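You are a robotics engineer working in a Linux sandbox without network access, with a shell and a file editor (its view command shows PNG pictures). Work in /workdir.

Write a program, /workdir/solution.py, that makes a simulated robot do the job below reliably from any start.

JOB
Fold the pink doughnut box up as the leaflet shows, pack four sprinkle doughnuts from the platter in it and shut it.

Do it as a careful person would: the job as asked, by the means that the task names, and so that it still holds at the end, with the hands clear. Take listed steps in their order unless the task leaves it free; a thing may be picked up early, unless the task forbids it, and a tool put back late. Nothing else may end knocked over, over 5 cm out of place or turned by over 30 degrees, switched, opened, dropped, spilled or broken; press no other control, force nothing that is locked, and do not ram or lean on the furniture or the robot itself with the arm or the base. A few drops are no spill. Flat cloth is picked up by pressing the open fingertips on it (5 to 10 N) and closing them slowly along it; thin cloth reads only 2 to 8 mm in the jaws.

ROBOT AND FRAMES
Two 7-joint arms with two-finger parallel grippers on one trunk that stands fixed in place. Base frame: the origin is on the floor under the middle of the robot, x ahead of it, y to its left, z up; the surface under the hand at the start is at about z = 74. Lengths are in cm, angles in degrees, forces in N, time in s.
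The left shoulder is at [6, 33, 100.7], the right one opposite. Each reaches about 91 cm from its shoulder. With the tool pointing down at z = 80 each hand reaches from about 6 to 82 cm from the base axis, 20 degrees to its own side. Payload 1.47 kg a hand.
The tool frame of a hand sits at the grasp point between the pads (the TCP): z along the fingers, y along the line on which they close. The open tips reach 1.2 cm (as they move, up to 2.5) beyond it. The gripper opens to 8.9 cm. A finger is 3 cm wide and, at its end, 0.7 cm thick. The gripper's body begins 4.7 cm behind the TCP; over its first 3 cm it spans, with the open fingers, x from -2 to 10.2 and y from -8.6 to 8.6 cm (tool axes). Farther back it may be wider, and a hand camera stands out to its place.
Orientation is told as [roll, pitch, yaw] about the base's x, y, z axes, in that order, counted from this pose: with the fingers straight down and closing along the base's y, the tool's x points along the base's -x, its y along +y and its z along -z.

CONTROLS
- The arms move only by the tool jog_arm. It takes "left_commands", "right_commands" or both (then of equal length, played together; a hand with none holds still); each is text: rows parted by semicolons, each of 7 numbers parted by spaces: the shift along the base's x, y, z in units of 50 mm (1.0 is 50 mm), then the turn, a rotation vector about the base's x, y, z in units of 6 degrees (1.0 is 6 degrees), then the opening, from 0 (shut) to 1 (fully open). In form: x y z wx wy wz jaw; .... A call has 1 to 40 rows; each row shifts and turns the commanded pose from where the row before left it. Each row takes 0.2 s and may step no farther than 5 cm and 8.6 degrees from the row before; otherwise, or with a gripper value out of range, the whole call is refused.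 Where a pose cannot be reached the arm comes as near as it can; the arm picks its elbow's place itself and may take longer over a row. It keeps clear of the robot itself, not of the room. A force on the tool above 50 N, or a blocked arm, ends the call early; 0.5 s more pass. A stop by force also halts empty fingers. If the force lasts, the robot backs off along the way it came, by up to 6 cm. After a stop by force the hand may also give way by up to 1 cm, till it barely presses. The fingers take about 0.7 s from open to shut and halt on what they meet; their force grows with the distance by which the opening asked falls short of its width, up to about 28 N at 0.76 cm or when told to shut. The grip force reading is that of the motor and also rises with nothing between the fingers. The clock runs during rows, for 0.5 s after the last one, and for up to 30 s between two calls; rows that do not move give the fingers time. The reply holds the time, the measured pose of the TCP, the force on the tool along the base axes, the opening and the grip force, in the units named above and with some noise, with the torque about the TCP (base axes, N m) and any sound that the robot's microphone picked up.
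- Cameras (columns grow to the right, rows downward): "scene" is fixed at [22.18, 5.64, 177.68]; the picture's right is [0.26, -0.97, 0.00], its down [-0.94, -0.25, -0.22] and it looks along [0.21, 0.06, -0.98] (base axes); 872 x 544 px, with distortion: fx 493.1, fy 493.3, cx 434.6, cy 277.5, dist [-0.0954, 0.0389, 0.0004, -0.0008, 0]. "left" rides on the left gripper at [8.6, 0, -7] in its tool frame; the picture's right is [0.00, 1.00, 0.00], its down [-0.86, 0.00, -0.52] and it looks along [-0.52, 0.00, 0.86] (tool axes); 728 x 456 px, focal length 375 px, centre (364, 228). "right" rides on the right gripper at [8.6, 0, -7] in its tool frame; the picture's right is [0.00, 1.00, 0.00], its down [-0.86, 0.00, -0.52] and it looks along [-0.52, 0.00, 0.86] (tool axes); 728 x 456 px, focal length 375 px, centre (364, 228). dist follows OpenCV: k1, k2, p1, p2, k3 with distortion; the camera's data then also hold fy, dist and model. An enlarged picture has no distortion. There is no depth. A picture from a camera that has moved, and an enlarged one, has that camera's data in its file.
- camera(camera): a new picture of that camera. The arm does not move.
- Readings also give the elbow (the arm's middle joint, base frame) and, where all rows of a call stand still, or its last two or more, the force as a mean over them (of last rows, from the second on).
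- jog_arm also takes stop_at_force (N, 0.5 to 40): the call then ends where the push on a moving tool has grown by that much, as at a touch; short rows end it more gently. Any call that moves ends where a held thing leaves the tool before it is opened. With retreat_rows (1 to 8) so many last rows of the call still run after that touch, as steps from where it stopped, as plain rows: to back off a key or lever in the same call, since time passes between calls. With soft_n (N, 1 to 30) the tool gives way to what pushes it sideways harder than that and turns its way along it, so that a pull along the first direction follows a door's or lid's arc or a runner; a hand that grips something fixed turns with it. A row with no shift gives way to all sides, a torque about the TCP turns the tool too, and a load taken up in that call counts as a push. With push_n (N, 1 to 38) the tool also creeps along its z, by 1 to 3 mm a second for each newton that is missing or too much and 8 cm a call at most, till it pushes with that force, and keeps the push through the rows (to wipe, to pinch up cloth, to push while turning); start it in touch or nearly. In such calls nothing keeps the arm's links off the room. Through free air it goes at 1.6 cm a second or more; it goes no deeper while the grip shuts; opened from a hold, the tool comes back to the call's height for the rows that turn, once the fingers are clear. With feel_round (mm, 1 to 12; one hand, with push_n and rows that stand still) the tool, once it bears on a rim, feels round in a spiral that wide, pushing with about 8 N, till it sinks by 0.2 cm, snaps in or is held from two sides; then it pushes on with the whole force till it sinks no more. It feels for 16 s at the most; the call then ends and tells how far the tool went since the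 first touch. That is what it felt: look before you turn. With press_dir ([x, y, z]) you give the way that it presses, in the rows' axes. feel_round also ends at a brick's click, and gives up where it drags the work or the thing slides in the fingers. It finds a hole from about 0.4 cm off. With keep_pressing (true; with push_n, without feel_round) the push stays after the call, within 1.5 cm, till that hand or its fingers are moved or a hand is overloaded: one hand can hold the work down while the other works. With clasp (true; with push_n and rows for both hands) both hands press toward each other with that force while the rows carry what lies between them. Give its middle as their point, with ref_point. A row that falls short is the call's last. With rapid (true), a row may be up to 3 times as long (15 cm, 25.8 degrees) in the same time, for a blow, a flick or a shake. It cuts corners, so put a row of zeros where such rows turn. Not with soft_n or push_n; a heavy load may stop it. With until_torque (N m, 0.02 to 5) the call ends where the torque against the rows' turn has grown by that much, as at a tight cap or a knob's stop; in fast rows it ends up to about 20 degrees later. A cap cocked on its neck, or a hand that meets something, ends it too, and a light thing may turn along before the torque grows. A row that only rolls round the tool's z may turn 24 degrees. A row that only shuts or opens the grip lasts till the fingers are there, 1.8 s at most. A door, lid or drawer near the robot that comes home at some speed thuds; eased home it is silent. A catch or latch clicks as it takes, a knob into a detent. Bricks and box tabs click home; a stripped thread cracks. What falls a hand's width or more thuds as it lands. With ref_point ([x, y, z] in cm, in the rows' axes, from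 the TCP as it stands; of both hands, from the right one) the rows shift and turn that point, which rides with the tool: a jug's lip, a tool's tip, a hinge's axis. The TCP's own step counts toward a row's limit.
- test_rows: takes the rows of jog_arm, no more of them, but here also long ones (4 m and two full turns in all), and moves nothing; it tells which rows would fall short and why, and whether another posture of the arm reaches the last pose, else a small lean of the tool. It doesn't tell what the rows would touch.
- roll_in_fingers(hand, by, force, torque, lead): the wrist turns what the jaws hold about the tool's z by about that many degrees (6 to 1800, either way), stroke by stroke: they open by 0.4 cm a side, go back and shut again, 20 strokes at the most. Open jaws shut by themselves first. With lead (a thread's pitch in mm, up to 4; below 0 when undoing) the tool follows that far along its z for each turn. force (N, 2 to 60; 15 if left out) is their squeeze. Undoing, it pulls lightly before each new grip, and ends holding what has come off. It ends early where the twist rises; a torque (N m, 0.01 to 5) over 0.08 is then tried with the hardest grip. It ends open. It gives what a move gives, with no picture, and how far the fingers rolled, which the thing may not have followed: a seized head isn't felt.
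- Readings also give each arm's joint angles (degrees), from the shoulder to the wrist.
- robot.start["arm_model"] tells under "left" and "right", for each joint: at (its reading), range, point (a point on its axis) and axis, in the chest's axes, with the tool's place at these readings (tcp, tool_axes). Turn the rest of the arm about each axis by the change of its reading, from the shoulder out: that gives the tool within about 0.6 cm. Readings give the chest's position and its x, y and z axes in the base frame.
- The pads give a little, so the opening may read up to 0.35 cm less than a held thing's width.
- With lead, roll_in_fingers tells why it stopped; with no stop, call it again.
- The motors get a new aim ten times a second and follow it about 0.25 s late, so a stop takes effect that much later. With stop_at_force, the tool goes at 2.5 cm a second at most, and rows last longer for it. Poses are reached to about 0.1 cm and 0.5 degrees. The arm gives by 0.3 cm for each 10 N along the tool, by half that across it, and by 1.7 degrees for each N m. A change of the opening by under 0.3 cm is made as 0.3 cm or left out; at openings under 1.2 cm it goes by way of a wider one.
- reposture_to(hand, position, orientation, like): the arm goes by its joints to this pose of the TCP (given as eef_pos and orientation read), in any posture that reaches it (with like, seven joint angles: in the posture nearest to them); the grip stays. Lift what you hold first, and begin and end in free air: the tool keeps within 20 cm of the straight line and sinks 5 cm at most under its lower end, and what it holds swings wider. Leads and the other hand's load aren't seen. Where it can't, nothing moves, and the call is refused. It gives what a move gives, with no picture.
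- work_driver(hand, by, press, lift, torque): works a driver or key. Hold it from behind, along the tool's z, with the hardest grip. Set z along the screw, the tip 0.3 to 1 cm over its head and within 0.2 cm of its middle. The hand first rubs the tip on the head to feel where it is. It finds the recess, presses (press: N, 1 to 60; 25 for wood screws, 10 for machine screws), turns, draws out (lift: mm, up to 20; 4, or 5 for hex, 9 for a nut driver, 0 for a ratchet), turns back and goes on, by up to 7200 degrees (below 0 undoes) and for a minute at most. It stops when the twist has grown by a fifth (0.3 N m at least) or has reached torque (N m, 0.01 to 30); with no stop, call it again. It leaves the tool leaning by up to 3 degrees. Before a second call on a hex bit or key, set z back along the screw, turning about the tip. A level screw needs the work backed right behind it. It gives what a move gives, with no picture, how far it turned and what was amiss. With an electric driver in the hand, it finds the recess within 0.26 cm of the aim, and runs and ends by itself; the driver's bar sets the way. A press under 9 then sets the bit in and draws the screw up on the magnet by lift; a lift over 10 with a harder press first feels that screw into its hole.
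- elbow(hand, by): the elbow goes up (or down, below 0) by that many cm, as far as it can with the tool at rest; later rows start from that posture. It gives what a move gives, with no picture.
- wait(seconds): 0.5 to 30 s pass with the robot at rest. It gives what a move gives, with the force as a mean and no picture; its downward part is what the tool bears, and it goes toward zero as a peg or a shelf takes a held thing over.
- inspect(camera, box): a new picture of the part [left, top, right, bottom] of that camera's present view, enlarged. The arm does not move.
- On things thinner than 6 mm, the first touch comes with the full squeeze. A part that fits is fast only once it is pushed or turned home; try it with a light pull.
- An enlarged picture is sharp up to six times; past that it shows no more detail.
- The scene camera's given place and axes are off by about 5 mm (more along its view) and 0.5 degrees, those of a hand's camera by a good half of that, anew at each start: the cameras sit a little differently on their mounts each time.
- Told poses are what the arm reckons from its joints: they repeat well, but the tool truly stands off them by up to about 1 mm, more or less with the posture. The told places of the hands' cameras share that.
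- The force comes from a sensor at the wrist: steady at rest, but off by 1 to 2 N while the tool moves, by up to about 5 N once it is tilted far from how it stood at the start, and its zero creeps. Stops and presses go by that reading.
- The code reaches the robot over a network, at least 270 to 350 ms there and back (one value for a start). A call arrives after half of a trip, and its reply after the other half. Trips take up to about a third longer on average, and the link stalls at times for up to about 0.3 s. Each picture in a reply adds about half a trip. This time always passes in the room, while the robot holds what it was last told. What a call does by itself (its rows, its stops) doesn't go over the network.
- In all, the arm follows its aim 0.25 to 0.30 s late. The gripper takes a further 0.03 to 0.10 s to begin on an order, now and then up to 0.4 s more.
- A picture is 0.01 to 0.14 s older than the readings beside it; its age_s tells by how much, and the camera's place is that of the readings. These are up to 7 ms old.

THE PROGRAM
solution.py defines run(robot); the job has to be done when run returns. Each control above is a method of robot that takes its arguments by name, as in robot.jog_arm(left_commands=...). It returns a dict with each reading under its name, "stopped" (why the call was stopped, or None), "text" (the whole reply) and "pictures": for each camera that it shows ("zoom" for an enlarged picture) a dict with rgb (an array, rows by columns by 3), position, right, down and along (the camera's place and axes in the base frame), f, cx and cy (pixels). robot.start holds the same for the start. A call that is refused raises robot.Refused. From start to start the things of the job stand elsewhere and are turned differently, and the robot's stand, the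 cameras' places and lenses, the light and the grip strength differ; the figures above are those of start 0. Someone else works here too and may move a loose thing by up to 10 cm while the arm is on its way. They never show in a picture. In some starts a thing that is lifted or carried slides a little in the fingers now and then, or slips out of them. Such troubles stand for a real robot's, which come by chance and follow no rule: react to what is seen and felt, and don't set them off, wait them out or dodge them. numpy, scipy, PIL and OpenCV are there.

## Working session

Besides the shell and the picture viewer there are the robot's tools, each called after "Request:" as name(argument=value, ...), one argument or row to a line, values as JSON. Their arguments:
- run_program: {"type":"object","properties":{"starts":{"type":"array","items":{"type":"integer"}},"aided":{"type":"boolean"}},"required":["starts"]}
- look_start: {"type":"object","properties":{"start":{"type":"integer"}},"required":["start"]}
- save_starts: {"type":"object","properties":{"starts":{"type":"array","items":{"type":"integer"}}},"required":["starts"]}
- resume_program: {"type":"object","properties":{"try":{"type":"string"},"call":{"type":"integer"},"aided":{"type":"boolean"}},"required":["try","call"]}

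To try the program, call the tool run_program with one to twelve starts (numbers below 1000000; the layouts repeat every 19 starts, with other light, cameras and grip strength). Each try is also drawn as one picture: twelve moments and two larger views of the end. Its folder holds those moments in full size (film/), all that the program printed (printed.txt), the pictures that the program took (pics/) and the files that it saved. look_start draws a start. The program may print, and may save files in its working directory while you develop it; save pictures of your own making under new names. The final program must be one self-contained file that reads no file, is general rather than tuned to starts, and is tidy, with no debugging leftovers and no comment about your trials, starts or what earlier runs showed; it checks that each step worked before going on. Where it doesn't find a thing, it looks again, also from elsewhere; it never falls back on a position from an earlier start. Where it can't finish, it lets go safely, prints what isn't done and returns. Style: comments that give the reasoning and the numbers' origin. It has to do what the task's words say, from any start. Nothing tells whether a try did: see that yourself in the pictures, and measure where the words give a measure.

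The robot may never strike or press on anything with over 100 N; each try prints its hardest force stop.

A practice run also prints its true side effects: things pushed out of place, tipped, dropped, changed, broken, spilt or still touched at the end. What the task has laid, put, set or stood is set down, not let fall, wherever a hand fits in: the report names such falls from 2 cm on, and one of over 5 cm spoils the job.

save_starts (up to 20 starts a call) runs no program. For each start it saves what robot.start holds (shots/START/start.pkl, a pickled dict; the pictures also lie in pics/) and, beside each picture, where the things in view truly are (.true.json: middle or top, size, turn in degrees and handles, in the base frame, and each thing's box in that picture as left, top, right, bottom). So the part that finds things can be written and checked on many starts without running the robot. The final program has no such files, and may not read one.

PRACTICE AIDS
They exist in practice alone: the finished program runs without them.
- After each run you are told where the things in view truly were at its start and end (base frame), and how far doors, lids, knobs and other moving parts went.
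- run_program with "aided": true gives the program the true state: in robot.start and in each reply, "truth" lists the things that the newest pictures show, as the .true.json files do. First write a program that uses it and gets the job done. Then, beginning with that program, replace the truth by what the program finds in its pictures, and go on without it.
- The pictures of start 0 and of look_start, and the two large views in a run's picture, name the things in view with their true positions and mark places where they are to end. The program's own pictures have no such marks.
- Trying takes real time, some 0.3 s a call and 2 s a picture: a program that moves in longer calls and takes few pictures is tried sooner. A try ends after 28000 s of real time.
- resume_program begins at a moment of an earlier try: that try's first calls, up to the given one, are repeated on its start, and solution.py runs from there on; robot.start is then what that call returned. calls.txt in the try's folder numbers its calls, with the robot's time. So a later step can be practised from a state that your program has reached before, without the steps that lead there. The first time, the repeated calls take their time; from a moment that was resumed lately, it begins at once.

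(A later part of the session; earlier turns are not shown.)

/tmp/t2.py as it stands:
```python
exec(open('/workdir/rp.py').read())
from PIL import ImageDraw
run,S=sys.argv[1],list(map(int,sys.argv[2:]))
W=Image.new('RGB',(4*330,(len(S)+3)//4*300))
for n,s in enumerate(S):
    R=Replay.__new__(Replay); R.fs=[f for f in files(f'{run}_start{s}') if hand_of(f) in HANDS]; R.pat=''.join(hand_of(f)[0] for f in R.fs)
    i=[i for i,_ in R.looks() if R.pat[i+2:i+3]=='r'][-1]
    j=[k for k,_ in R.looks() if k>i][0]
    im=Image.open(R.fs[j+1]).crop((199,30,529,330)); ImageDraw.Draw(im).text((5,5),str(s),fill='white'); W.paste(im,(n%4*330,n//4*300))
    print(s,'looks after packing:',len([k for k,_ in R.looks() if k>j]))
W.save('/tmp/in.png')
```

Request:
run_program(
  starts=[114,115,116,117,118,119,120,121,122,123,124,125],
)

```text
start 114: the program ran to its end; ended at 1471 s after 527 calls; force stops 0; side effects: none; picture: runs/089_start114/film.png
truly, at the start (base frame, cm): pink doughnut box middle [50.6, 16.0, 74.1], turned 2.0 degrees; sprinkle doughnut middle [38.3, -13.2, 75.7], turned -12.0 degrees; pink doughnut box inside top [50.6, 16.2, 74.3], turned 2.0 degrees; sprinkle doughnut middle [49.2, -12.8, 75.7], turned 138.0 degrees; sprinkle doughnut middle [43.4, -7.5, 75.7], turned -152.0 degrees; sprinkle doughnut middle [43.9, -18.5, 75.7], turned -82.0 degrees; platter middle [43.7, -13.0, 74.9], turned 138.0 degrees; pink doughnut box left side middle [40.4, 15.6, 74.1], turned to -0.0 degrees (shut 90.0, open 0.0); pink doughnut box left back ear middle [40.0, 26.3, 74.1], turned to 0.0 degrees (shut 90.0, open 0.0); pink doughnut box back wall middle [50.2, 26.7, 74.1], turned to -0.0 degrees (shut 90.0, open 0.0); pink doughnut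 box left front ear middle [40.9, 4.8, 74.1], turned to -0.0 degrees (shut 90.0, open 0.0); pink doughnut box front wall middle [51.1, 5.3, 74.1], turned to -0.0 degrees (shut 90.0, open 0.0); pink doughnut box wall top middle [51.2, 2.4, 74.1], turned to -0.0 degrees (shut 90.0, open 0.0); pink doughnut box right side middle [60.8, 16.4, 74.1], turned to -0.0 degrees (shut 90.0, open 0.0); pink doughnut box left lid wing middle [40.6, 36.9, 74.1], turned to 0.0 degrees (shut 90.0, open 0.0); pink doughnut box inner wall middle [51.3, -0.5, 74.1], turned to 0.0 degrees (shut 90.0, open 0.0)
truly, at the end (base frame, cm): platter middle [43.7, -13.0, 74.9], turned 138.0 degrees
truly, parts that move: pink doughnut box left side turns from 90 (shut) to 0 (open) degrees: -0 at the start, -0 to 161.4 on the way, 90 at the end; pink doughnut box left back ear turns from 90 (shut) to 0 (open) degrees: 0 at the start, -78.9 to 90 on the way, 90 at the end; pink doughnut box back wall turns from 90 (shut) to 0 (open) degrees: -0 at the start, -0.1 to 90.5 on the way, 90.5 at the end; pink doughnut box left front ear turns from 90 (shut) to 0 (open) degrees: -0 at the start, -78.9 to 90.4 on the way, 89.6 at the end; pink doughnut box front wall turns from 90 (shut) to 0 (open) degrees: -0 at the start, -1.2 to 90.5 on the way, 89.4 at the end; pink doughnut box wall top turns from 90 (shut) to 0 (open) degrees: -0 at the start, -0 to 98 on the way, 89.1 at the end; pink doughnut box right side turns from 90 (shut) to 0 (open) degrees: -0 at the start, -0 to 161.7 on the way, 90 at the end; pink doughnut box left lid wing turns from 90 (shut) to 0 (open) degrees: 0 at the start, 0 to 172 on the way, 88 at the end
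packing: stopped in row 12 (right hand): the held thing left the tool; the commanded pose is now the measured one; looking again
packing: the doughnut does not lie flat between the fingers; looking again
packing: the doughnut does not lie flat between the fingers; looking again
packing: the doughnut does not lie flat between the fingers; looking again
packing: the doughnut does not lie flat between the fingers; looking again
The box is folded, packed and shut.

start 115: the program ran to its end; ended at 1176 s after 455 calls; force stops 0; side effects: none; picture: runs/089_start115/film.png
truly, at the start (base frame, cm): pink doughnut box middle [45.6, 20.7, 74.1], turned 28.0 degrees; sprinkle doughnut middle [56.5, -17.3, 75.7], turned 31.0 degrees; pink doughnut box inside top [45.5, 20.8, 74.3], turned 28.0 degrees; sprinkle doughnut middle [59.3, -6.7, 75.7], turned -119.0 degrees; sprinkle doughnut middle [63.3, -13.3, 75.7], turned 101.0 degrees; sprinkle doughnut middle [52.6, -10.6, 75.7], turned 171.0 degrees; pink doughnut box right side middle [54.6, 25.5, 74.1], turned to -0.0 degrees (shut 90.0, open 0.0); pink doughnut box back wall middle [40.5, 30.1, 74.1], turned to -0.0 degrees (shut 90.0, open 0.0); pink doughnut box right back ear middle [49.5, 34.9, 74.1], turned to 0.0 degrees (shut 90.0, open 0.0); pink doughnut box front wall middle [50.7, 11.2, 74.1], turned to -0.0 degrees (shut 90.0, open 0.0); pink doughnut box left side middle [36.6, 15.8, 74.1], turned to -0.0 degrees (shut 90.0, open 0.0); pink doughnut box right front ear middle [59.7, 16.1, 74.1], turned to -0.0 degrees (shut 90.0, open 0.0); pink doughnut box left back ear middle [31.5, 25.2, 74.1], turned to 0.0 degrees (shut 90.0, open 0.0); pink doughnut box wall top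 middle [52.0, 8.7, 74.1], turned to -0.0 degrees (shut 90.0, open 0.0); pink doughnut box lid middle [35.6, 39.1, 74.1], turned to -0.0 degrees (shut 90.0, open 0.0); pink doughnut box left front ear middle [41.7, 6.4, 74.1], turned to -0.0 degrees (shut 90.0, open 0.0)
truly, at the end (base frame, cm): platter middle [57.9, -12.0, 74.9], turned 31.0 degrees
truly, parts that move: pink doughnut box right side turns from 90 (shut) to 0 (open) degrees: -0 at the start, -0 to 161.7 on the way, 90.2 at the end; pink doughnut box back wall turns from 90 (shut) to 0 (open) degrees: -0 at the start, -0.3 to 90.5 on the way, 90.5 at the end; pink doughnut box right back ear turns from 90 (shut) to 0 (open) degrees: 0 at the start, -78.9 to 90.1 on the way, 90 at the end; pink doughnut box front wall turns from 90 (shut) to 0 (open) degrees: -0 at the start, -0 to 90.5 on the way, 89.4 at the end; pink doughnut box left side turns from 90 (shut) to 0 (open) degrees: -0 at the start, -0 to 160.8 on the way, 90.1 at the end; pink doughnut box right front ear turns from 90 (shut) to 0 (open) degrees: -0 at the start, -78.9 to 90.2 on the way, 89.6 at the end; pink doughnut box left back ear turns from 90 (shut) to 0 (open) degrees: 0 at the start, -77.6 to 90.1 on the way, 90 at the end; pink doughnut box wall top turns from 90 (shut) to 0 (open) degrees: -0 at the start, -0 to 98.1 on the way, 87.3 at the end
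The box is folded, packed and shut.

start 116: the program ran to its end; ended at 988 s after 388 calls; force stops 0; side effects: none; picture: runs/089_start116/film.png
truly, at the start (base frame, cm): pink doughnut box middle [36.8, 15.8, 74.1], turned -30.0 degrees; sprinkle doughnut middle [46.7, -21.6, 75.7], turned -104.0 degrees; pink doughnut box inside top [36.9, 16.0, 74.3], turned -30.0 degrees; sprinkle doughnut middle [52.3, -26.9, 75.7], turned 116.0 degrees; sprinkle doughnut middle [41.3, -27.1, 75.7], turned -174.0 degrees; sprinkle doughnut middle [46.7, -32.6, 75.7], turned 46.0 degrees; pink doughnut box right side middle [45.7, 10.7, 74.1], turned to -0.0 degrees (shut 90.0, open 0.0); pink doughnut box right front ear middle [40.2, 1.4, 74.2], turned to -0.0 degrees (shut 90.0, open 0.0); pink doughnut box right back ear middle [51.0, 19.9, 74.1], turned to 0.0 degrees (shut 90.0, open 0.0); pink doughnut box front wall middle [31.4, 6.6, 74.2], turned to -0.0 degrees (shut 90.0, open 0.0); leaflet middle [69.1, 17.0, 87.3], turned -91.0 degrees; pink doughnut box back wall middle [42.3, 25.1, 74.1], turned to 0.0 degrees (shut 90.0, open 0.0); pink doughnut box wall top middle [30.0, 4.1, 74.2], turned to -0.0 degrees (shut 90.0, open 0.0); pink doughnut box inner wall middle [28.5, 1.6, 74.2], turned to -0.0 degrees (shut 90.0, open 0.0); platter middle [46.7, -27.0, 74.9], turned 46.0 degrees; pink doughnut box left side middle [28.0, 21.0, 74.1], turned to -0.0 degrees (shut 90.0, open 0.0)
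truly, at the end (base frame, cm): platter middle [46.7, -27.0, 74.9], turned 46.0 degrees
truly, parts that move: pink doughnut box right side turns from 90 (shut) to 0 (open) degrees: -0 at the start, -0 to 161.4 on the way, 90 at the end; pink doughnut box right front ear turns from 90 (shut) to 0 (open) degrees: -0 at the start, -78.9 to 90.3 on the way, 89.6 at the end; pink doughnut box right back ear turns from 90 (shut) to 0 (open) degrees: 0 at the start, -78.9 to 90.2 on the way, 90.1 at the end; pink doughnut box front wall turns from 90 (shut) to 0 (open) degrees: -0 at the start, -0.9 to 90.5 on the way, 89.4 at the end; pink doughnut box back wall turns from 90 (shut) to 0 (open) degrees: 0 at the start, -0.1 to 90.6 on the way, 90.5 at the end; pink doughnut box wall top turns from 90 (shut) to 0 (open) degrees: -0 at the start, -0 to 98 on the way, 89.8 at the end; pink doughnut box inner wall turns from 90 (shut) to 0 (open) degrees: -0 at the start, -0 to 108.9 on the way, 89.4 at the end; pink doughnut box left side turns from 90 (shut) to 0 (open) degrees: -0 at the start, -0 to 161.1 on the way, 90 at the end
The box is folded, packed and shut.

start 117: the program ran to its end; ended at 1077 s after 418 calls; force stops 0; side effects: none; picture: runs/089_start117/film.png
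truly, at the start (base frame, cm): pink doughnut box middle [44.5, 15.9, 74.1], turned 9.0 degrees; sprinkle doughnut middle [40.2, -16.9, 75.7], turned -81.0 degrees; pink doughnut box inside top [44.5, 16.1, 74.3], turned 9.0 degrees; sprinkle doughnut middle [50.7, -20.0, 75.7], turned -11.0 degrees; sprinkle doughnut middle [43.9, -23.6, 75.7], turned 59.0 degrees; sprinkle doughnut middle [47.1, -13.1, 75.7], turned -151.0 degrees; platter middle [45.5, -18.4, 74.9], turned -151.0 degrees; pink doughnut box left side middle [34.5, 14.3, 74.1], turned to -0.0 degrees (shut 90.0, open 0.0); pink doughnut box back wall middle [42.9, 26.5, 74.1], turned to -0.0 degrees (shut 90.0, open 0.0); pink doughnut box right side middle [54.6, 17.5, 74.1], turned to -0.0 degrees (shut 90.0, open 0.0); pink doughnut box left back ear middle [32.8, 24.9, 74.1], turned to 0.0 degrees (shut 90.0, open 0.0); pink doughnut box inner wall middle [47.1, -0.3, 74.1], turned to 0.0 degrees (shut 90.0, open 0.0); pink doughnut box front wall middle [46.2, 5.3, 74.1], turned to -0.0 degrees (shut 90.0, open 0.0); pink doughnut box right back ear middle [53.0, 28.1, 74.1], turned to 0.0 degrees (shut 90.0, open 0.0); pink doughnut box left front ear middle [36.1, 3.7, 74.1], turned to -0.0 degrees (shut 90.0, open 0.0); pink doughnut box wall top middle [46.7, 2.5, 74.1], turned to -0.0 degrees (shut 90.0, open 0.0)
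truly, at the end (base frame, cm): platter middle [45.5, -18.4, 74.9], turned -151.0 degrees
truly, parts that move: pink doughnut box left side turns from 90 (shut) to 0 (open) degrees: -0 at the start, -0 to 161 on the way, 90 at the end; pink doughnut box back wall turns from 90 (shut) to 0 (open) degrees: -0 at the start, -0.1 to 90.5 on the way, 87.5 at the end; pink doughnut box right side turns from 90 (shut) to 0 (open) degrees: -0 at the start, -0 to 161.6 on the way, 90 at the end; pink doughnut box left back ear turns from 90 (shut) to 0 (open) degrees: 0 at the start, -78.2 to 90.1 on the way, 90.1 at the end; pink doughnut box inner wall turns from 90 (shut) to 0 (open) degrees: 0 at the start, 0 to 109 on the way, 89.5 at the end; pink doughnut box front wall turns from 90 (shut) to 0 (open) degrees: -0 at the start, -0 to 90.5 on the way, 89.4 at the end; pink doughnut box right back ear turns from 90 (shut) to 0 (open) degrees: 0 at the start, -78.9 to 90.1 on the way, 89.5 at the end; pink doughnut box left front ear turns from 90 (shut) to 0 (open) degrees: -0 at the start, -78.2 to 90.4 on the way, 89.6 at the end
packing: the doughnut does not lie flat between the fingers; looking again
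The box is folded, packed and shut.

start 118: the program ran to its end; ended at 1086 s after 418 calls; force stops 0; side effects: none; picture: runs/089_start118/film.png
truly, at the start (base frame, cm): pink doughnut box middle [66.8, 22.6, 74.1], turned -8.0 degrees; sprinkle doughnut middle [64.6, -19.9, 75.7], turned 90.0 degrees; pink doughnut box inside top [66.8, 22.7, 74.3], turned -8.0 degrees; sprinkle doughnut middle [63.6, -30.9, 75.7], turned 20.0 degrees; sprinkle doughnut middle [69.5, -25.9, 75.7], turned 160.0 degrees; sprinkle doughnut middle [58.6, -24.8, 75.7], turned -50.0 degrees; pink doughnut box left front ear middle [55.2, 13.3, 74.1], turned to -0.0 degrees (shut 90.0, open 0.0); pink doughnut box left side middle [56.6, 24.0, 74.1], turned to -0.0 degrees (shut 90.0, open 0.0); pink doughnut box front wall middle [65.3, 11.9, 74.1], turned to -0.0 degrees (shut 90.0, open 0.0); pink doughnut box wall top middle [64.9, 9.1, 74.1], turned to -0.0 degrees (shut 90.0, open 0.0); pink doughnut box inner wall middle [64.5, 6.2, 74.1], turned to 0.0 degrees (shut 90.0, open 0.0); pink doughnut box left back ear middle [58.1, 34.5, 74.1], turned to 0.0 degrees (shut 90.0, open 0.0); platter middle [64.1, -25.3, 74.9], turned -50.0 degrees; pink doughnut box back wall middle [68.2, 33.2, 74.1], turned to -0.0 degrees (shut 90.0, open 0.0); pink doughnut box right front ear middle [75.4, 10.5, 74.1], turned to -0.0 degrees (shut 90.0, open 0.0); pink doughnut box right side middle [76.9, 21.1, 74.1], turned to -0.0 degrees (shut 90.0, open 0.0)
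truly, at the end (base frame, cm): platter middle [64.1, -25.3, 74.9], turned -50.0 degrees
truly, parts that move: pink doughnut box left front ear turns from 90 (shut) to 0 (open) degrees: -0 at the start, -78.3 to 90.7 on the way, 89.6 at the end; pink doughnut box left side turns from 90 (shut) to 0 (open) degrees: -0 at the start, -0 to 161 on the way, 89.8 at the end; pink doughnut box front wall turns from 90 (shut) to 0 (open) degrees: -0 at the start, -0.6 to 90.5 on the way, 89.4 at the end; pink doughnut box wall top turns from 90 (shut) to 0 (open) degrees: -0 at the start, -0 to 98.1 on the way, 90.3 at the end; pink doughnut box inner wall turns from 90 (shut) to 0 (open) degrees: 0 at the start, 0 to 109.2 on the way, 88.9 at the end; pink doughnut box left back ear turns from 90 (shut) to 0 (open) degrees: 0 at the start, -78.2 to 90 on the way, 90 at the end; pink doughnut box back wall turns from 90 (shut) to 0 (open) degrees: -0 at the start, -0.2 to 90.5 on the way, 90.5 at the end; pink doughnut box right front ear turns from 90 (shut) to 0 (open) degrees: -0 at the start, -78.9 to 90.7 on the way, 89.6 at the end
The box is folded, packed and shut.

start 119: the program ran to its end; ended at 989 s after 387 calls; force stops 0; side effects: none; picture: runs/089_start119/film.png
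truly, at the start (base frame, cm): pink doughnut box middle [44.6, 11.7, 74.1], turned 23.0 degrees; sprinkle doughnut middle [50.2, -19.8, 75.7], turned -107.0 degrees; pink doughnut box inside top [44.5, 11.8, 74.3], turned 23.0 degrees; sprinkle doughnut middle [49.6, -30.8, 75.7], turned 43.0 degrees; sprinkle doughnut middle [44.4, -25.0, 75.7], turned -177.0 degrees; sprinkle doughnut middle [55.4, -25.4, 75.7], turned 113.0 degrees; platter middle [49.9, -25.2, 74.9], turned 43.0 degrees; pink doughnut box front wall middle [48.8, 1.8, 74.1], turned to -0.0 degrees (shut 90.0, open 0.0); pink doughnut box wall top middle [49.9, -0.9, 74.1], turned to -0.0 degrees (shut 90.0, open 0.0); pink doughnut box left front ear middle [39.4, -2.2, 74.1], turned to -0.0 degrees (shut 90.0, open 0.0); pink doughnut box inner wall middle [51.0, -3.5, 74.1], turned to 0.0 degrees (shut 90.0, open 0.0); pink doughnut box left side middle [35.2, 7.7, 74.1], turned to -0.0 degrees (shut 90.0, open 0.0); pink doughnut box right front ear middle [58.2, 5.7, 74.1], turned to -0.0 degrees (shut 90.0, open 0.0); pink doughnut box right side middle [54.0, 15.6, 74.1], turned to -0.0 degrees (shut 90.0, open 0.0); pink doughnut box back wall middle [40.4, 21.5, 74.1], turned to -0.0 degrees (shut 90.0, open 0.0); pink doughnut box left back ear middle [31.0, 17.5, 74.1], turned to 0.0 degrees (shut 90.0, open 0.0)
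truly, at the end (base frame, cm): platter middle [49.9, -25.2, 74.9], turned 43.0 degrees
truly, parts that move: pink doughnut box front wall turns from 90 (shut) to 0 (open) degrees: -0 at the start, -0.2 to 90.5 on the way, 89.4 at the end; pink doughnut box wall top turns from 90 (shut) to 0 (open) degrees: -0 at the start, -0 to 97.9 on the way, 89.7 at the end; pink doughnut box left front ear turns from 90 (shut) to 0 (open) degrees: -0 at the start, -78.5 to 90.2 on the way, 89.6 at the end; pink doughnut box inner wall turns from 90 (shut) to 0 (open) degrees: 0 at the start, 0 to 109 on the way, 89.5 at the end; pink doughnut box left side turns from 90 (shut) to 0 (open) degrees: -0 at the start, -0 to 161.1 on the way, 89.9 at the end; pink doughnut box right front ear turns from 90 (shut) to 0 (open) degrees: -0 at the start, -78.9 to 90.1 on the way, 89.6 at the end; pink doughnut box right side turns from 90 (shut) to 0 (open) degrees: -0 at the start, -0 to 161.6 on the way, 89.9 at the end; pink doughnut box back wall turns from 90 (shut) to 0 (open) degrees: -0 at the start, -0.1 to 90.5 on the way, 90.5 at the end
The box is folded, packed and shut.

start 120: the program ran to its end; ended at 1090 s after 419 calls; force stops 0; side effects: none; picture: runs/089_start120/film.png
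truly, at the start (base frame, cm): pink doughnut box middle [49.6, 26.7, 74.1], turned 4.0 degrees; sprinkle doughnut middle [52.7, -5.4, 75.7], turned 84.0 degrees; pink doughnut box inside top [49.6, 26.9, 74.3], turned 4.0 degrees; sprinkle doughnut middle [50.6, -16.2, 75.7], turned 14.0 degrees; sprinkle doughnut middle [46.2, -9.6, 75.7], turned -56.0 degrees; sprinkle doughnut middle [57.0, -11.9, 75.7], turned 154.0 degrees; platter middle [51.6, -10.8, 74.9], turned -56.0 degrees; pink doughnut box left front ear middle [40.1, 15.4, 74.1], turned to -0.0 degrees (shut 90.0, open 0.0); pink doughnut box left side middle [39.4, 26.1, 74.1], turned to -0.0 degrees (shut 90.0, open 0.0); pink doughnut box front wall middle [50.3, 16.0, 74.1], turned to -0.0 degrees (shut 90.0, open 0.0); pink doughnut box wall top middle [50.4, 13.2, 74.1], turned to -0.0 degrees (shut 90.0, open 0.0); pink doughnut box inner wall middle [50.6, 10.3, 74.1], turned to 0.0 degrees (shut 90.0, open 0.0); pink doughnut box left back ear middle [38.7, 36.8, 74.1], turned to 0.0 degrees (shut 90.0, open 0.0); pink doughnut box back wall middle [48.9, 37.5, 74.1], turned to -0.0 degrees (shut 90.0, open 0.0); pink doughnut box right front ear middle [60.4, 16.7, 74.1], turned to -0.0 degrees (shut 90.0, open 0.0); pink doughnut box right side middle [59.8, 27.4, 74.1], turned to -0.0 degrees (shut 90.0, open 0.0)
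truly, at the end (base frame, cm): platter middle [51.6, -10.8, 74.9], turned -56.0 degrees
truly, parts that move: pink doughnut box left front ear turns from 90 (shut) to 0 (open) degrees: -0 at the start, -78.6 to 90.2 on the way, 89.6 at the end; pink doughnut box left side turns from 90 (shut) to 0 (open) degrees: -0 at the start, -0 to 161.1 on the way, 89.9 at the end; pink doughnut box front wall turns from 90 (shut) to 0 (open) degrees: -0 at the start, -0 to 90.5 on the way, 89.4 at the end; pink doughnut box wall top turns from 90 (shut) to 0 (open) degrees: -0 at the start, -0 to 97.6 on the way, 90 at the end; pink doughnut box inner wall turns from 90 (shut) to 0 (open) degrees: 0 at the start, 0 to 108.9 on the way, 89.2 at the end; pink doughnut box left back ear turns from 90 (shut) to 0 (open) degrees: 0 at the start, -78.5 to 90.1 on the way, 90.1 at the end; pink doughnut box back wall turns from 90 (shut) to 0 (open) degrees: -0 at the start, -0.1 to 90.5 on the way, 90.5 at the end; pink doughnut box right front ear turns from 90 (shut) to 0 (open) degrees: -0 at the start, -78.9 to 90.1 on the way, 89.6 at the end
The box is folded, packed and shut.

start 121: the program ran to its end; ended at 998 s after 390 calls; force stops 0; side effects: none; picture: runs/089_start121/film.png
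truly, at the start (base frame, cm): pink doughnut box middle [45.6, 14.4, 74.1], turned 17.0 degrees; sprinkle doughnut middle [47.9, -38.8, 75.7], turned 103.0 degrees; pink doughnut box inside top [45.5, 14.6, 74.3], turned 17.0 degrees; sprinkle doughnut middle [50.3, -31.4, 75.7], turned 33.0 degrees; sprinkle doughnut middle [40.5, -36.6, 75.7], turned -37.0 degrees; sprinkle doughnut middle [42.9, -29.0, 75.7], turned -107.0 degrees; platter middle [45.4, -34.0, 74.9], turned -107.0 degrees; pink doughnut box wall top middle [49.5, 1.4, 74.1], turned to -0.0 degrees (shut 90.0, open 0.0); pink doughnut box inner wall middle [50.3, -1.3, 74.1], turned to 0.0 degrees (shut 90.0, open 0.0); pink doughnut box front wall middle [48.7, 4.2, 74.1], turned to -0.0 degrees (shut 90.0, open 0.0); pink doughnut box left front ear middle [38.9, 1.2, 74.1], turned to -0.0 degrees (shut 90.0, open 0.0); pink doughnut box right front ear middle [58.4, 7.1, 74.1], turned to -0.0 degrees (shut 90.0, open 0.0); pink doughnut box left side middle [35.8, 11.5, 74.1], turned to -0.0 degrees (shut 90.0, open 0.0); pink doughnut box right side middle [55.3, 17.4, 74.1], turned to -0.0 degrees (shut 90.0, open 0.0); leaflet middle [78.9, -3.5, 87.3], turned -72.0 degrees; pink doughnut box back wall middle [42.4, 24.7, 74.1], turned to -0.0 degrees (shut 90.0, open 0.0)
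truly, at the end (base frame, cm): platter middle [45.4, -34.0, 74.9], turned -107.0 degrees
truly, parts that move: pink doughnut box wall top turns from 90 (shut) to 0 (open) degrees: -0 at the start, -0 to 97.9 on the way, 92.4 at the end; pink doughnut box inner wall turns from 90 (shut) to 0 (open) degrees: 0 at the start, 0 to 109.1 on the way, 86.8 at the end; pink doughnut box front wall turns from 90 (shut) to 0 (open) degrees: -0 at the start, -0 to 90.5 on the way, 89.5 at the end; pink doughnut box left front ear turns from 90 (shut) to 0 (open) degrees: -0 at the start, -78.6 to 90.3 on the way, 89.6 at the end; pink doughnut box right front ear turns from 90 (shut) to 0 (open) degrees: -0 at the start, -78.9 to 90.3 on the way, 89.6 at the end; pink doughnut box left side turns from 90 (shut) to 0 (open) degrees: -0 at the start, -0 to 161.1 on the way, 89.9 at the end; pink doughnut box right side turns from 90 (shut) to 0 (open) degrees: -0 at the start, -0 to 161.6 on the way, 89.9 at the end; pink doughnut box back wall turns from 90 (shut) to 0 (open) degrees: -0 at the start, -0.6 to 90.5 on the way, 90.5 at the end
The box is folded, packed and shut.

start 122: the program ran to its end; ended at 1063 s after 417 calls; force stops 0; side effects: none; picture: runs/089_start122/film.png
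truly, at the start (base frame, cm): pink doughnut box middle [43.2, 29.8, 74.1], turned -21.0 degrees; sprinkle doughnut middle [39.3, 1.6, 75.7], turned -58.0 degrees; pink doughnut box inside top [43.3, 29.9, 74.3], turned -21.0 degrees; sprinkle doughnut middle [39.5, -6.1, 75.7], turned -128.0 degrees; sprinkle doughnut middle [47.2, -6.0, 75.7], turned 92.0 degrees; sprinkle doughnut middle [47.0, 1.9, 75.7], turned 162.0 degrees; platter middle [43.2, -2.1, 74.9], turned 92.0 degrees; pink doughnut box back wall middle [47.1, 39.8, 74.1], turned to -0.0 degrees (shut 90.0, open 0.0); pink doughnut box left side middle [33.7, 33.5, 74.1], turned to -0.0 degrees (shut 90.0, open 0.0); pink doughnut box left back ear middle [37.6, 43.4, 74.1], turned to 0.0 degrees (shut 90.0, open 0.0); pink doughnut box right side middle [52.7, 26.1, 74.1], turned to -0.0 degrees (shut 90.0, open 0.0); pink doughnut box right back ear middle [56.6, 36.0, 74.1], turned to 0.0 degrees (shut 90.0, open 0.0); pink doughnut box front wall middle [39.3, 19.8, 74.1], turned to -0.0 degrees (shut 90.0, open 0.0); pink doughnut box lid middle [50.8, 49.3, 74.1], turned to 0.0 degrees (shut 90.0, open 0.0); pink doughnut box left front ear middle [29.8, 23.5, 74.1], turned to -0.0 degrees (shut 90.0, open 0.0); pink doughnut box left lid wing middle [42.4, 52.9, 74.1], turned to 0.0 degrees (shut 90.0, open 0.0)
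truly, at the end (base frame, cm): pink doughnut box middle [43.3, 17.1, 74.2], turned 0.0 degrees; platter middle [43.2, -2.1, 74.9], turned 92.0 degrees
truly, parts that move: pink doughnut box back wall turns from 90 (shut) to 0 (open) degrees: -0 at the start, -0.1 to 90.5 on the way, 90.5 at the end; pink doughnut box left side turns from 90 (shut) to 0 (open) degrees: -0 at the start, -0 to 161.2 on the way, 90 at the end; pink doughnut box left back ear turns from 90 (shut) to 0 (open) degrees: 0 at the start, -78.8 to 90.1 on the way, 90 at the end; pink doughnut box right side turns from 90 (shut) to 0 (open) degrees: -0 at the start, -0 to 161.6 on the way, 90 at the end; pink doughnut box right back ear turns from 90 (shut) to 0 (open) degrees: 0 at the start, -78.9 to 90.1 on the way, 90 at the end; pink doughnut box front wall turns from 90 (shut) to 0 (open) degrees: -0 at the start, -0 to 90.5 on the way, 89.4 at the end; pink doughnut box lid turns from 90 (shut) to 0 (open) degrees: 0 at the start, 0 to 92.4 on the way, 92.4 at the end; pink doughnut box left front ear turns from 90 (shut) to 0 (open) degrees: -0 at the start, -78.8 to 90.1 on the way, 89.6 at the end
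The box is folded, packed and shut.

start 123: the program ran to its end; ended at 1048 s after 403 calls; force stops 0; side effects: none; picture: runs/089_start123/film.png
truly, at the start (base frame, cm): pink doughnut box middle [50.6, 27.2, 74.1], turned -22.0 degrees; sprinkle doughnut middle [53.6, -11.8, 75.7], turned -99.0 degrees; pink doughnut box inside top [50.6, 27.4, 74.3], turned -22.0 degrees; sprinkle doughnut middle [48.6, -17.7, 75.7], turned -169.0 degrees; sprinkle doughnut middle [59.6, -16.6, 75.7], turned 121.0 degrees; sprinkle doughnut middle [54.6, -22.7, 75.7], turned 51.0 degrees; pink doughnut box wall top middle [45.5, 14.6, 74.1], turned to -0.0 degrees (shut 90.0, open 0.0); pink doughnut box front wall middle [46.6, 17.2, 74.1], turned to -0.0 degrees (shut 90.0, open 0.0); pink doughnut box inner wall middle [44.4, 11.9, 74.1], turned to 0.0 degrees (shut 90.0, open 0.0); pink doughnut box left front ear middle [37.1, 21.0, 74.1], turned to -0.0 degrees (shut 90.0, open 0.0); platter middle [54.0, -17.2, 74.9], turned 51.0 degrees; pink doughnut box right front ear middle [56.0, 13.4, 74.1], turned to -0.0 degrees (shut 90.0, open 0.0); pink doughnut box left side middle [41.1, 31.0, 74.1], turned to -0.0 degrees (shut 90.0, open 0.0); pink doughnut box right side middle [60.0, 23.4, 74.1], turned to -0.0 degrees (shut 90.0, open 0.0); pink doughnut box back wall middle [54.6, 37.2, 74.1], turned to -0.0 degrees (shut 90.0, open 0.0); pink doughnut box left back ear middle [45.1, 40.9, 74.1], turned to 0.0 degrees (shut 90.0, open 0.0)
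truly, at the end (base frame, cm): pink doughnut box inside top [46.3, 15.5, 74.3], turned -1.0 degrees; platter middle [54.0, -17.2, 74.9], turned 51.0 degrees
truly, parts that move: pink doughnut box wall top turns from 90 (shut) to 0 (open) degrees: -0 at the start, -0 to 98 on the way, 90.6 at the end; pink doughnut box front wall turns from 90 (shut) to 0 (open) degrees: -0 at the start, -0.7 to 90.5 on the way, 89.4 at the end; pink doughnut box inner wall turns from 90 (shut) to 0 (open) degrees: 0 at the start, 0 to 109.3 on the way, 88.6 at the end; pink doughnut box left front ear turns from 90 (shut) to 0 (open) degrees: -0 at the start, -78.7 to 90.2 on the way, 89.6 at the end; pink doughnut box right front ear turns from 90 (shut) to 0 (open) degrees: -0 at the start, -78.9 to 90.2 on the way, 89.6 at the end; pink doughnut box left side turns from 90 (shut) to 0 (open) degrees: -0 at the start, -0 to 161.2 on the way, 89.9 at the end; pink doughnut box right side turns from 90 (shut) to 0 (open) degrees: -0 at the start, -0 to 161.6 on the way, 90 at the end; pink doughnut box back wall turns from 90 (shut) to 0 (open) degrees: -0 at the start, -0.1 to 90.5 on the way, 90.5 at the end
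The box is folded, packed and shut.

start 124: the program ran to its end; ended at 996 s after 388 calls; force stops 0; side effects: none; picture: runs/089_start124/film.png
truly, at the start (base frame, cm): pink doughnut box middle [58.6, 4.8, 74.1], turned 37.0 degrees; sprinkle doughnut middle [48.9, -36.5, 75.7], turned -71.0 degrees; pink doughnut box inside top [58.5, 4.9, 74.3], turned 37.0 degrees; sprinkle doughnut middle [52.9, -29.9, 75.7], turned 149.0 degrees; sprinkle doughnut middle [46.1, -25.8, 75.7], turned -141.0 degrees; sprinkle doughnut middle [42.2, -32.5, 75.7], turned -1.0 degrees; pink doughnut box left side middle [50.4, -1.4, 74.1], turned to -0.0 degrees (shut 90.0, open 0.0); pink doughnut box left back ear middle [44.0, 7.2, 74.1], turned to 0.0 degrees (shut 90.0, open 0.0); pink doughnut box back wall middle [52.1, 13.3, 74.1], turned to -0.0 degrees (shut 90.0, open 0.0); pink doughnut box left front ear middle [56.9, -10.0, 74.1], turned to -0.0 degrees (shut 90.0, open 0.0); pink doughnut box left lid wing middle [38.5, 16.2, 74.1], turned to 0.0 degrees (shut 90.0, open 0.0); pink doughnut box front wall middle [65.1, -3.8, 74.1], turned to -0.0 degrees (shut 90.0, open 0.0); pink doughnut box lid middle [46.0, 21.5, 74.1], turned to 0.0 degrees (shut 90.0, open 0.0); pink doughnut box wall top middle [66.8, -6.1, 74.1], turned to -0.0 degrees (shut 90.0, open 0.0); pink doughnut box right side middle [66.8, 10.9, 74.1], turned to -0.0 degrees (shut 90.0, open 0.0); pink doughnut box right back ear middle [60.3, 19.4, 74.1], turned to 0.0 degrees (shut 90.0, open 0.0)
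truly, at the end (base frame, cm): platter middle [47.5, -31.2, 74.9], turned 149.0 degrees
truly, parts that move: pink doughnut box left side turns from 90 (shut) to 0 (open) degrees: -0 at the start, -0 to 160.9 on the way, 89.9 at the end; pink doughnut box left back ear turns from 90 (shut) to 0 (open) degrees: 0 at the start, -77.9 to 90.1 on the way, 90.1 at the end; pink doughnut box back wall turns from 90 (shut) to 0 (open) degrees: -0 at the start, -0.6 to 90.5 on the way, 90.5 at the end; pink doughnut box left front ear turns from 90 (shut) to 0 (open) degrees: -0 at the start, -77.9 to 90.3 on the way, 89.6 at the end; pink doughnut box left lid wing turns from 90 (shut) to 0 (open) degrees: 0 at the start, 0 to 172 on the way, 92 at the end; pink doughnut box front wall turns from 90 (shut) to 0 (open) degrees: -0 at the start, -0.1 to 90.5 on the way, 89.4 at the end; pink doughnut box lid turns from 90 (shut) to 0 (open) degrees: 0 at the start, 0 to 93.2 on the way, 93.2 at the end; pink doughnut box wall top turns from 90 (shut) to 0 (open) degrees: -0 at the start, -0 to 97.8 on the way, 88.9 at the end
The box is folded, packed and shut.

start 125: the program ran to its end; ended at 1018 s after 389 calls; force stops 0; side effects: none; picture: runs/089_start125/film.png
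truly, at the start (base frame, cm): pink doughnut box middle [32.3, 15.5, 74.1], turned -15.0 degrees; sprinkle doughnut middle [42.3, -22.3, 75.7], turned 108.0 degrees; pink doughnut box inside top [32.4, 15.7, 74.3], turned -15.0 degrees; sprinkle doughnut middle [36.4, -13.0, 75.7], turned -102.0 degrees; sprinkle doughnut middle [34.8, -20.8, 75.7], turned -32.0 degrees; sprinkle doughnut middle [44.0, -14.7, 75.7], turned 38.0 degrees; platter middle [39.4, -17.7, 74.9], turned -102.0 degrees; pink doughnut box right side middle [42.2, 12.9, 74.1], turned to -0.0 degrees (shut 90.0, open 0.0); pink doughnut box right front ear middle [39.4, 2.5, 74.1], turned to -0.0 degrees (shut 90.0, open 0.0); pink doughnut box front wall middle [29.6, 5.2, 74.1], turned to -0.0 degrees (shut 90.0, open 0.0); pink doughnut box wall top middle [28.8, 2.4, 74.1], turned to -0.0 degrees (shut 90.0, open 0.0); pink doughnut box right back ear middle [44.9, 23.3, 74.1], turned to 0.0 degrees (shut 90.0, open 0.0); pink doughnut box back wall middle [35.1, 25.9, 74.1], turned to -0.0 degrees (shut 90.0, open 0.0); pink doughnut box inner wall middle [28.1, -0.4, 74.1], turned to 0.0 degrees (shut 90.0, open 0.0); pink doughnut box left side middle [22.4, 18.1, 74.1], turned to -0.0 degrees (shut 90.0, open 0.0); pink doughnut box left front ear middle [19.7, 7.7, 74.1], turned to -0.0 degrees (shut 90.0, open 0.0)
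truly, at the end (base frame, cm): pink doughnut box inside top [42.2, 14.8, 74.3], turned 0.0 degrees; platter middle [39.4, -17.7, 74.9], turned -102.0 degrees
truly, parts that move: pink doughnut box right side turns from 90 (shut) to 0 (open) degrees: -0 at the start, -0 to 161.5 on the way, 90 at the end; pink doughnut box right front ear turns from 90 (shut) to 0 (open) degrees: -0 at the start, -78.9 to 90.3 on the way, 89.6 at the end; pink doughnut box front wall turns from 90 (shut) to 0 (open) degrees: -0 at the start, -0 to 90.5 on the way, 89.4 at the end; pink doughnut box wall top turns from 90 (shut) to 0 (open) degrees: -0 at the start, -0 to 98 on the way, 89.7 at the end; pink doughnut box right back ear turns from 90 (shut) to 0 (open) degrees: 0 at the start, -78.9 to 90 on the way, 90 at the end; pink doughnut box back wall turns from 90 (shut) to 0 (open) degrees: -0 at the start, -0.3 to 90.5 on the way, 90.5 at the end; pink doughnut box inner wall turns from 90 (shut) to 0 (open) degrees: 0 at the start, 0 to 109.3 on the way, 89.5 at the end; pink doughnut box left side turns from 90 (shut) to 0 (open) degrees: -0 at the start, -0 to 161.1 on the way, 90 at the end
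The box is folded, packed and shut.
```

```bash
cd /workdir && md5sum solution.py && python3 /tmp/t2.py 089 114 115 116 117 118 119 120 121 122 123 124 125; python3 - <<'E'
import glob,cv2,numpy as np
ims=[]
for s in range(114,126):
    f=sorted(glob.glob(f'/workdir/runs/089_start{s}/pics/*right.png'))[-1]
    a=cv2.resize(cv2.imread(f)[0:330,164:564],(320,264)); cv2.putText(a,str(s),(4,18),0,0.6,(255,255,255),2); ims.append(a)
cv2.imwrite('/tmp/end.png',np.vstack([np.hstack(ims[i:i+4]) for i in (0,4,8)]))
E
```

```text
8486652aa55b3dc84748bd934f16dfec  solution.py
114 looks after packing: 1
115 looks after packing: 1
116 looks after packing: 1
117 looks after packing: 1
118 looks after packing: 1
119 looks after packing: 1
120 looks after packing: 1
121 looks after packing: 1
122 looks after packing: 1
123 looks after packing: 1
124 looks after packing: 1
125 looks after packing: 1
```

View /tmp/in.png

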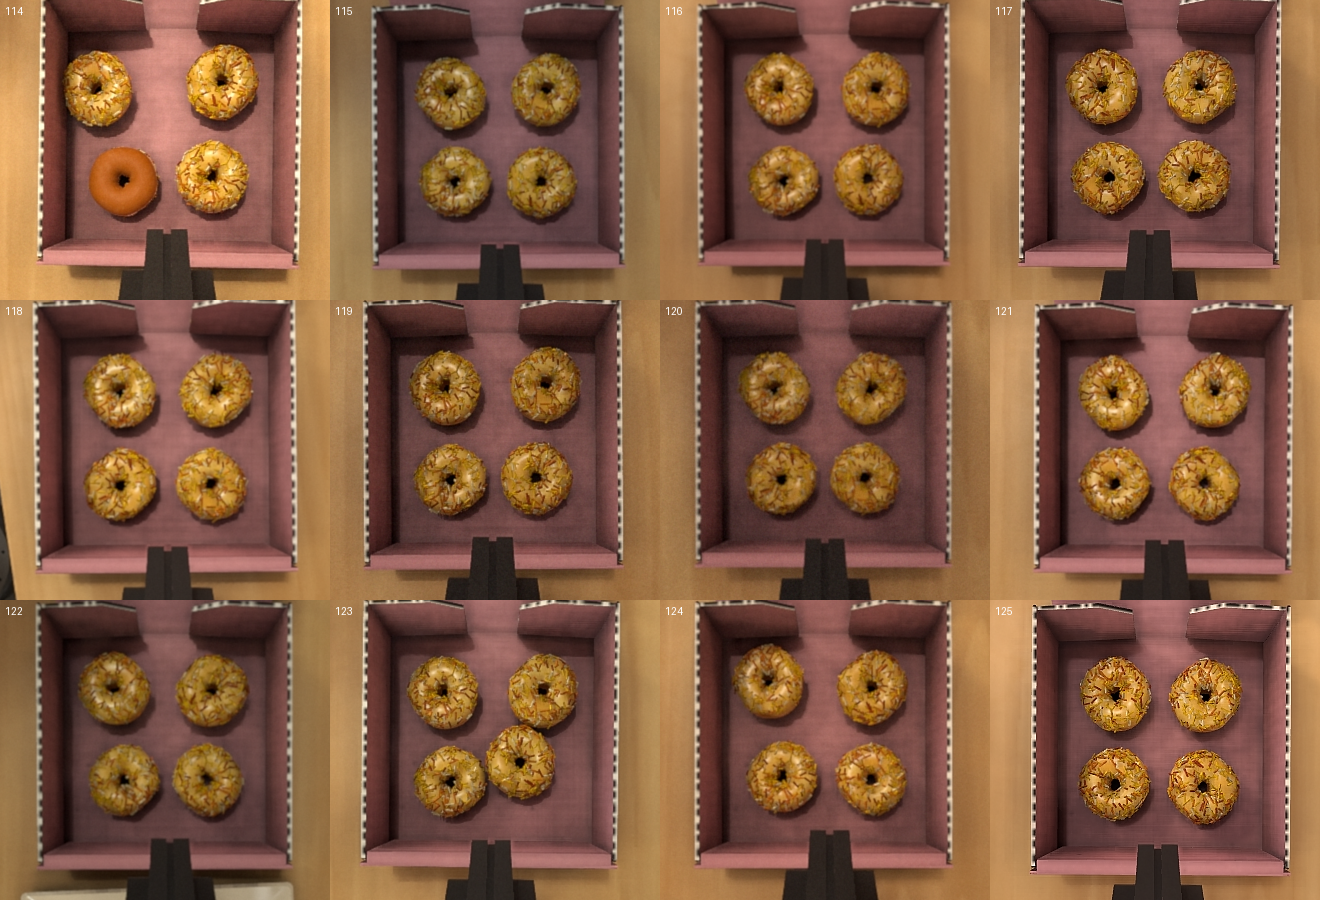

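View /tmp/end.png

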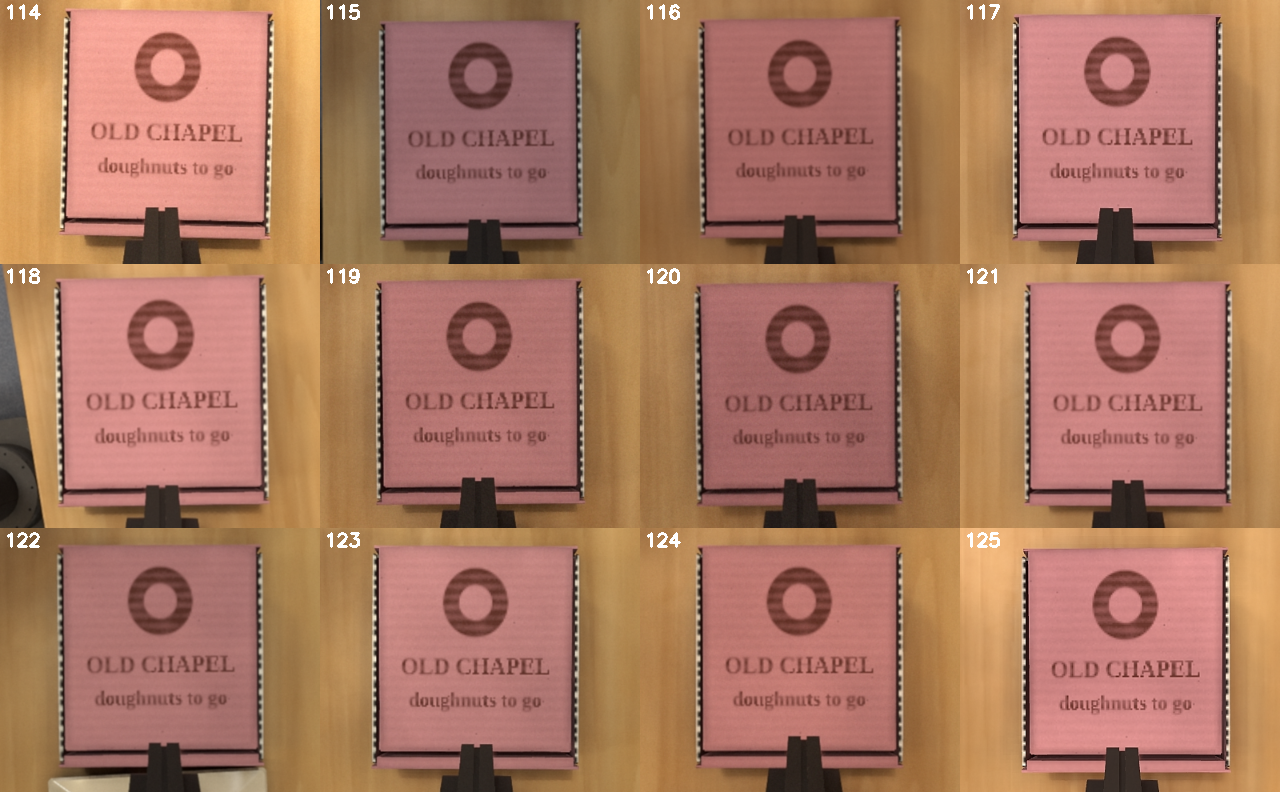

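```bash
cd /workdir; md5sum solution.py; wc -l solution.py; ls runs | tail -15; ls runs/089_start114 runs/089_start114/pics | head -80; cat runs/089_start114/printed.txt
```

```text
8486652aa55b3dc84748bd934f16dfec  solution.py
1572 solution.py
086_start9
087_start5
088_start5
089_start114
089_start115
089_start116
089_start117
089_start118
089_start119
089_start120
089_start121
089_start122
089_start123
089_start124
089_start125
runs/089_start114:
calls.txt
film
film.png
pics
printed.txt
solution.py

runs/089_start114/pics:
000_left.json
000_left.png
000_right.json
000_right.png
000_scene.json
000_scene.png
006_left.json
006_left.png
007_right.json
007_right.png
009_left.json
009_left.png
010_right.json
010_right.png
013_left.json
013_left.png
014_right.json
014_right.png
024_left.json
024_left.png
025_right.json
025_right.png
027_left.json
027_left.png
028_right.json
028_right.png
031_left.json
031_left.png
032_right.json
032_right.png
042_left.json
042_left.png
043_right.json
043_right.png
045_left.json
045_left.png
046_right.json
046_right.png
049_left.json
049_left.png
050_right.json
050_right.png
054_left.json
054_left.png
056_left.json
056_left.png
059_left.json
059_left.png
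063_right.json
063_right.png
066_right.json
066_right.png
068_right.json
068_right.png
072_left.json
072_left.png
073_right.json
073_right.png
077_left.json
077_left.png
078_right.json
078_right.png
098_left.json
098_left.png
099_right.json
099_right.png
103_left.json
103_left.png
104_right.json
104_right.png
123_left.json
packing: stopped in row 12 (right hand): the held thing left the tool; the commanded pose is now the measured one; looking again
packing: the doughnut does not lie flat between the fingers; looking again
packing: the doughnut does not lie flat between the fingers; looking again
packing: the doughnut does not lie flat between the fingers; looking again
packing: the doughnut does not lie flat between the fingers; looking again
The box is folded, packed and shut.
```

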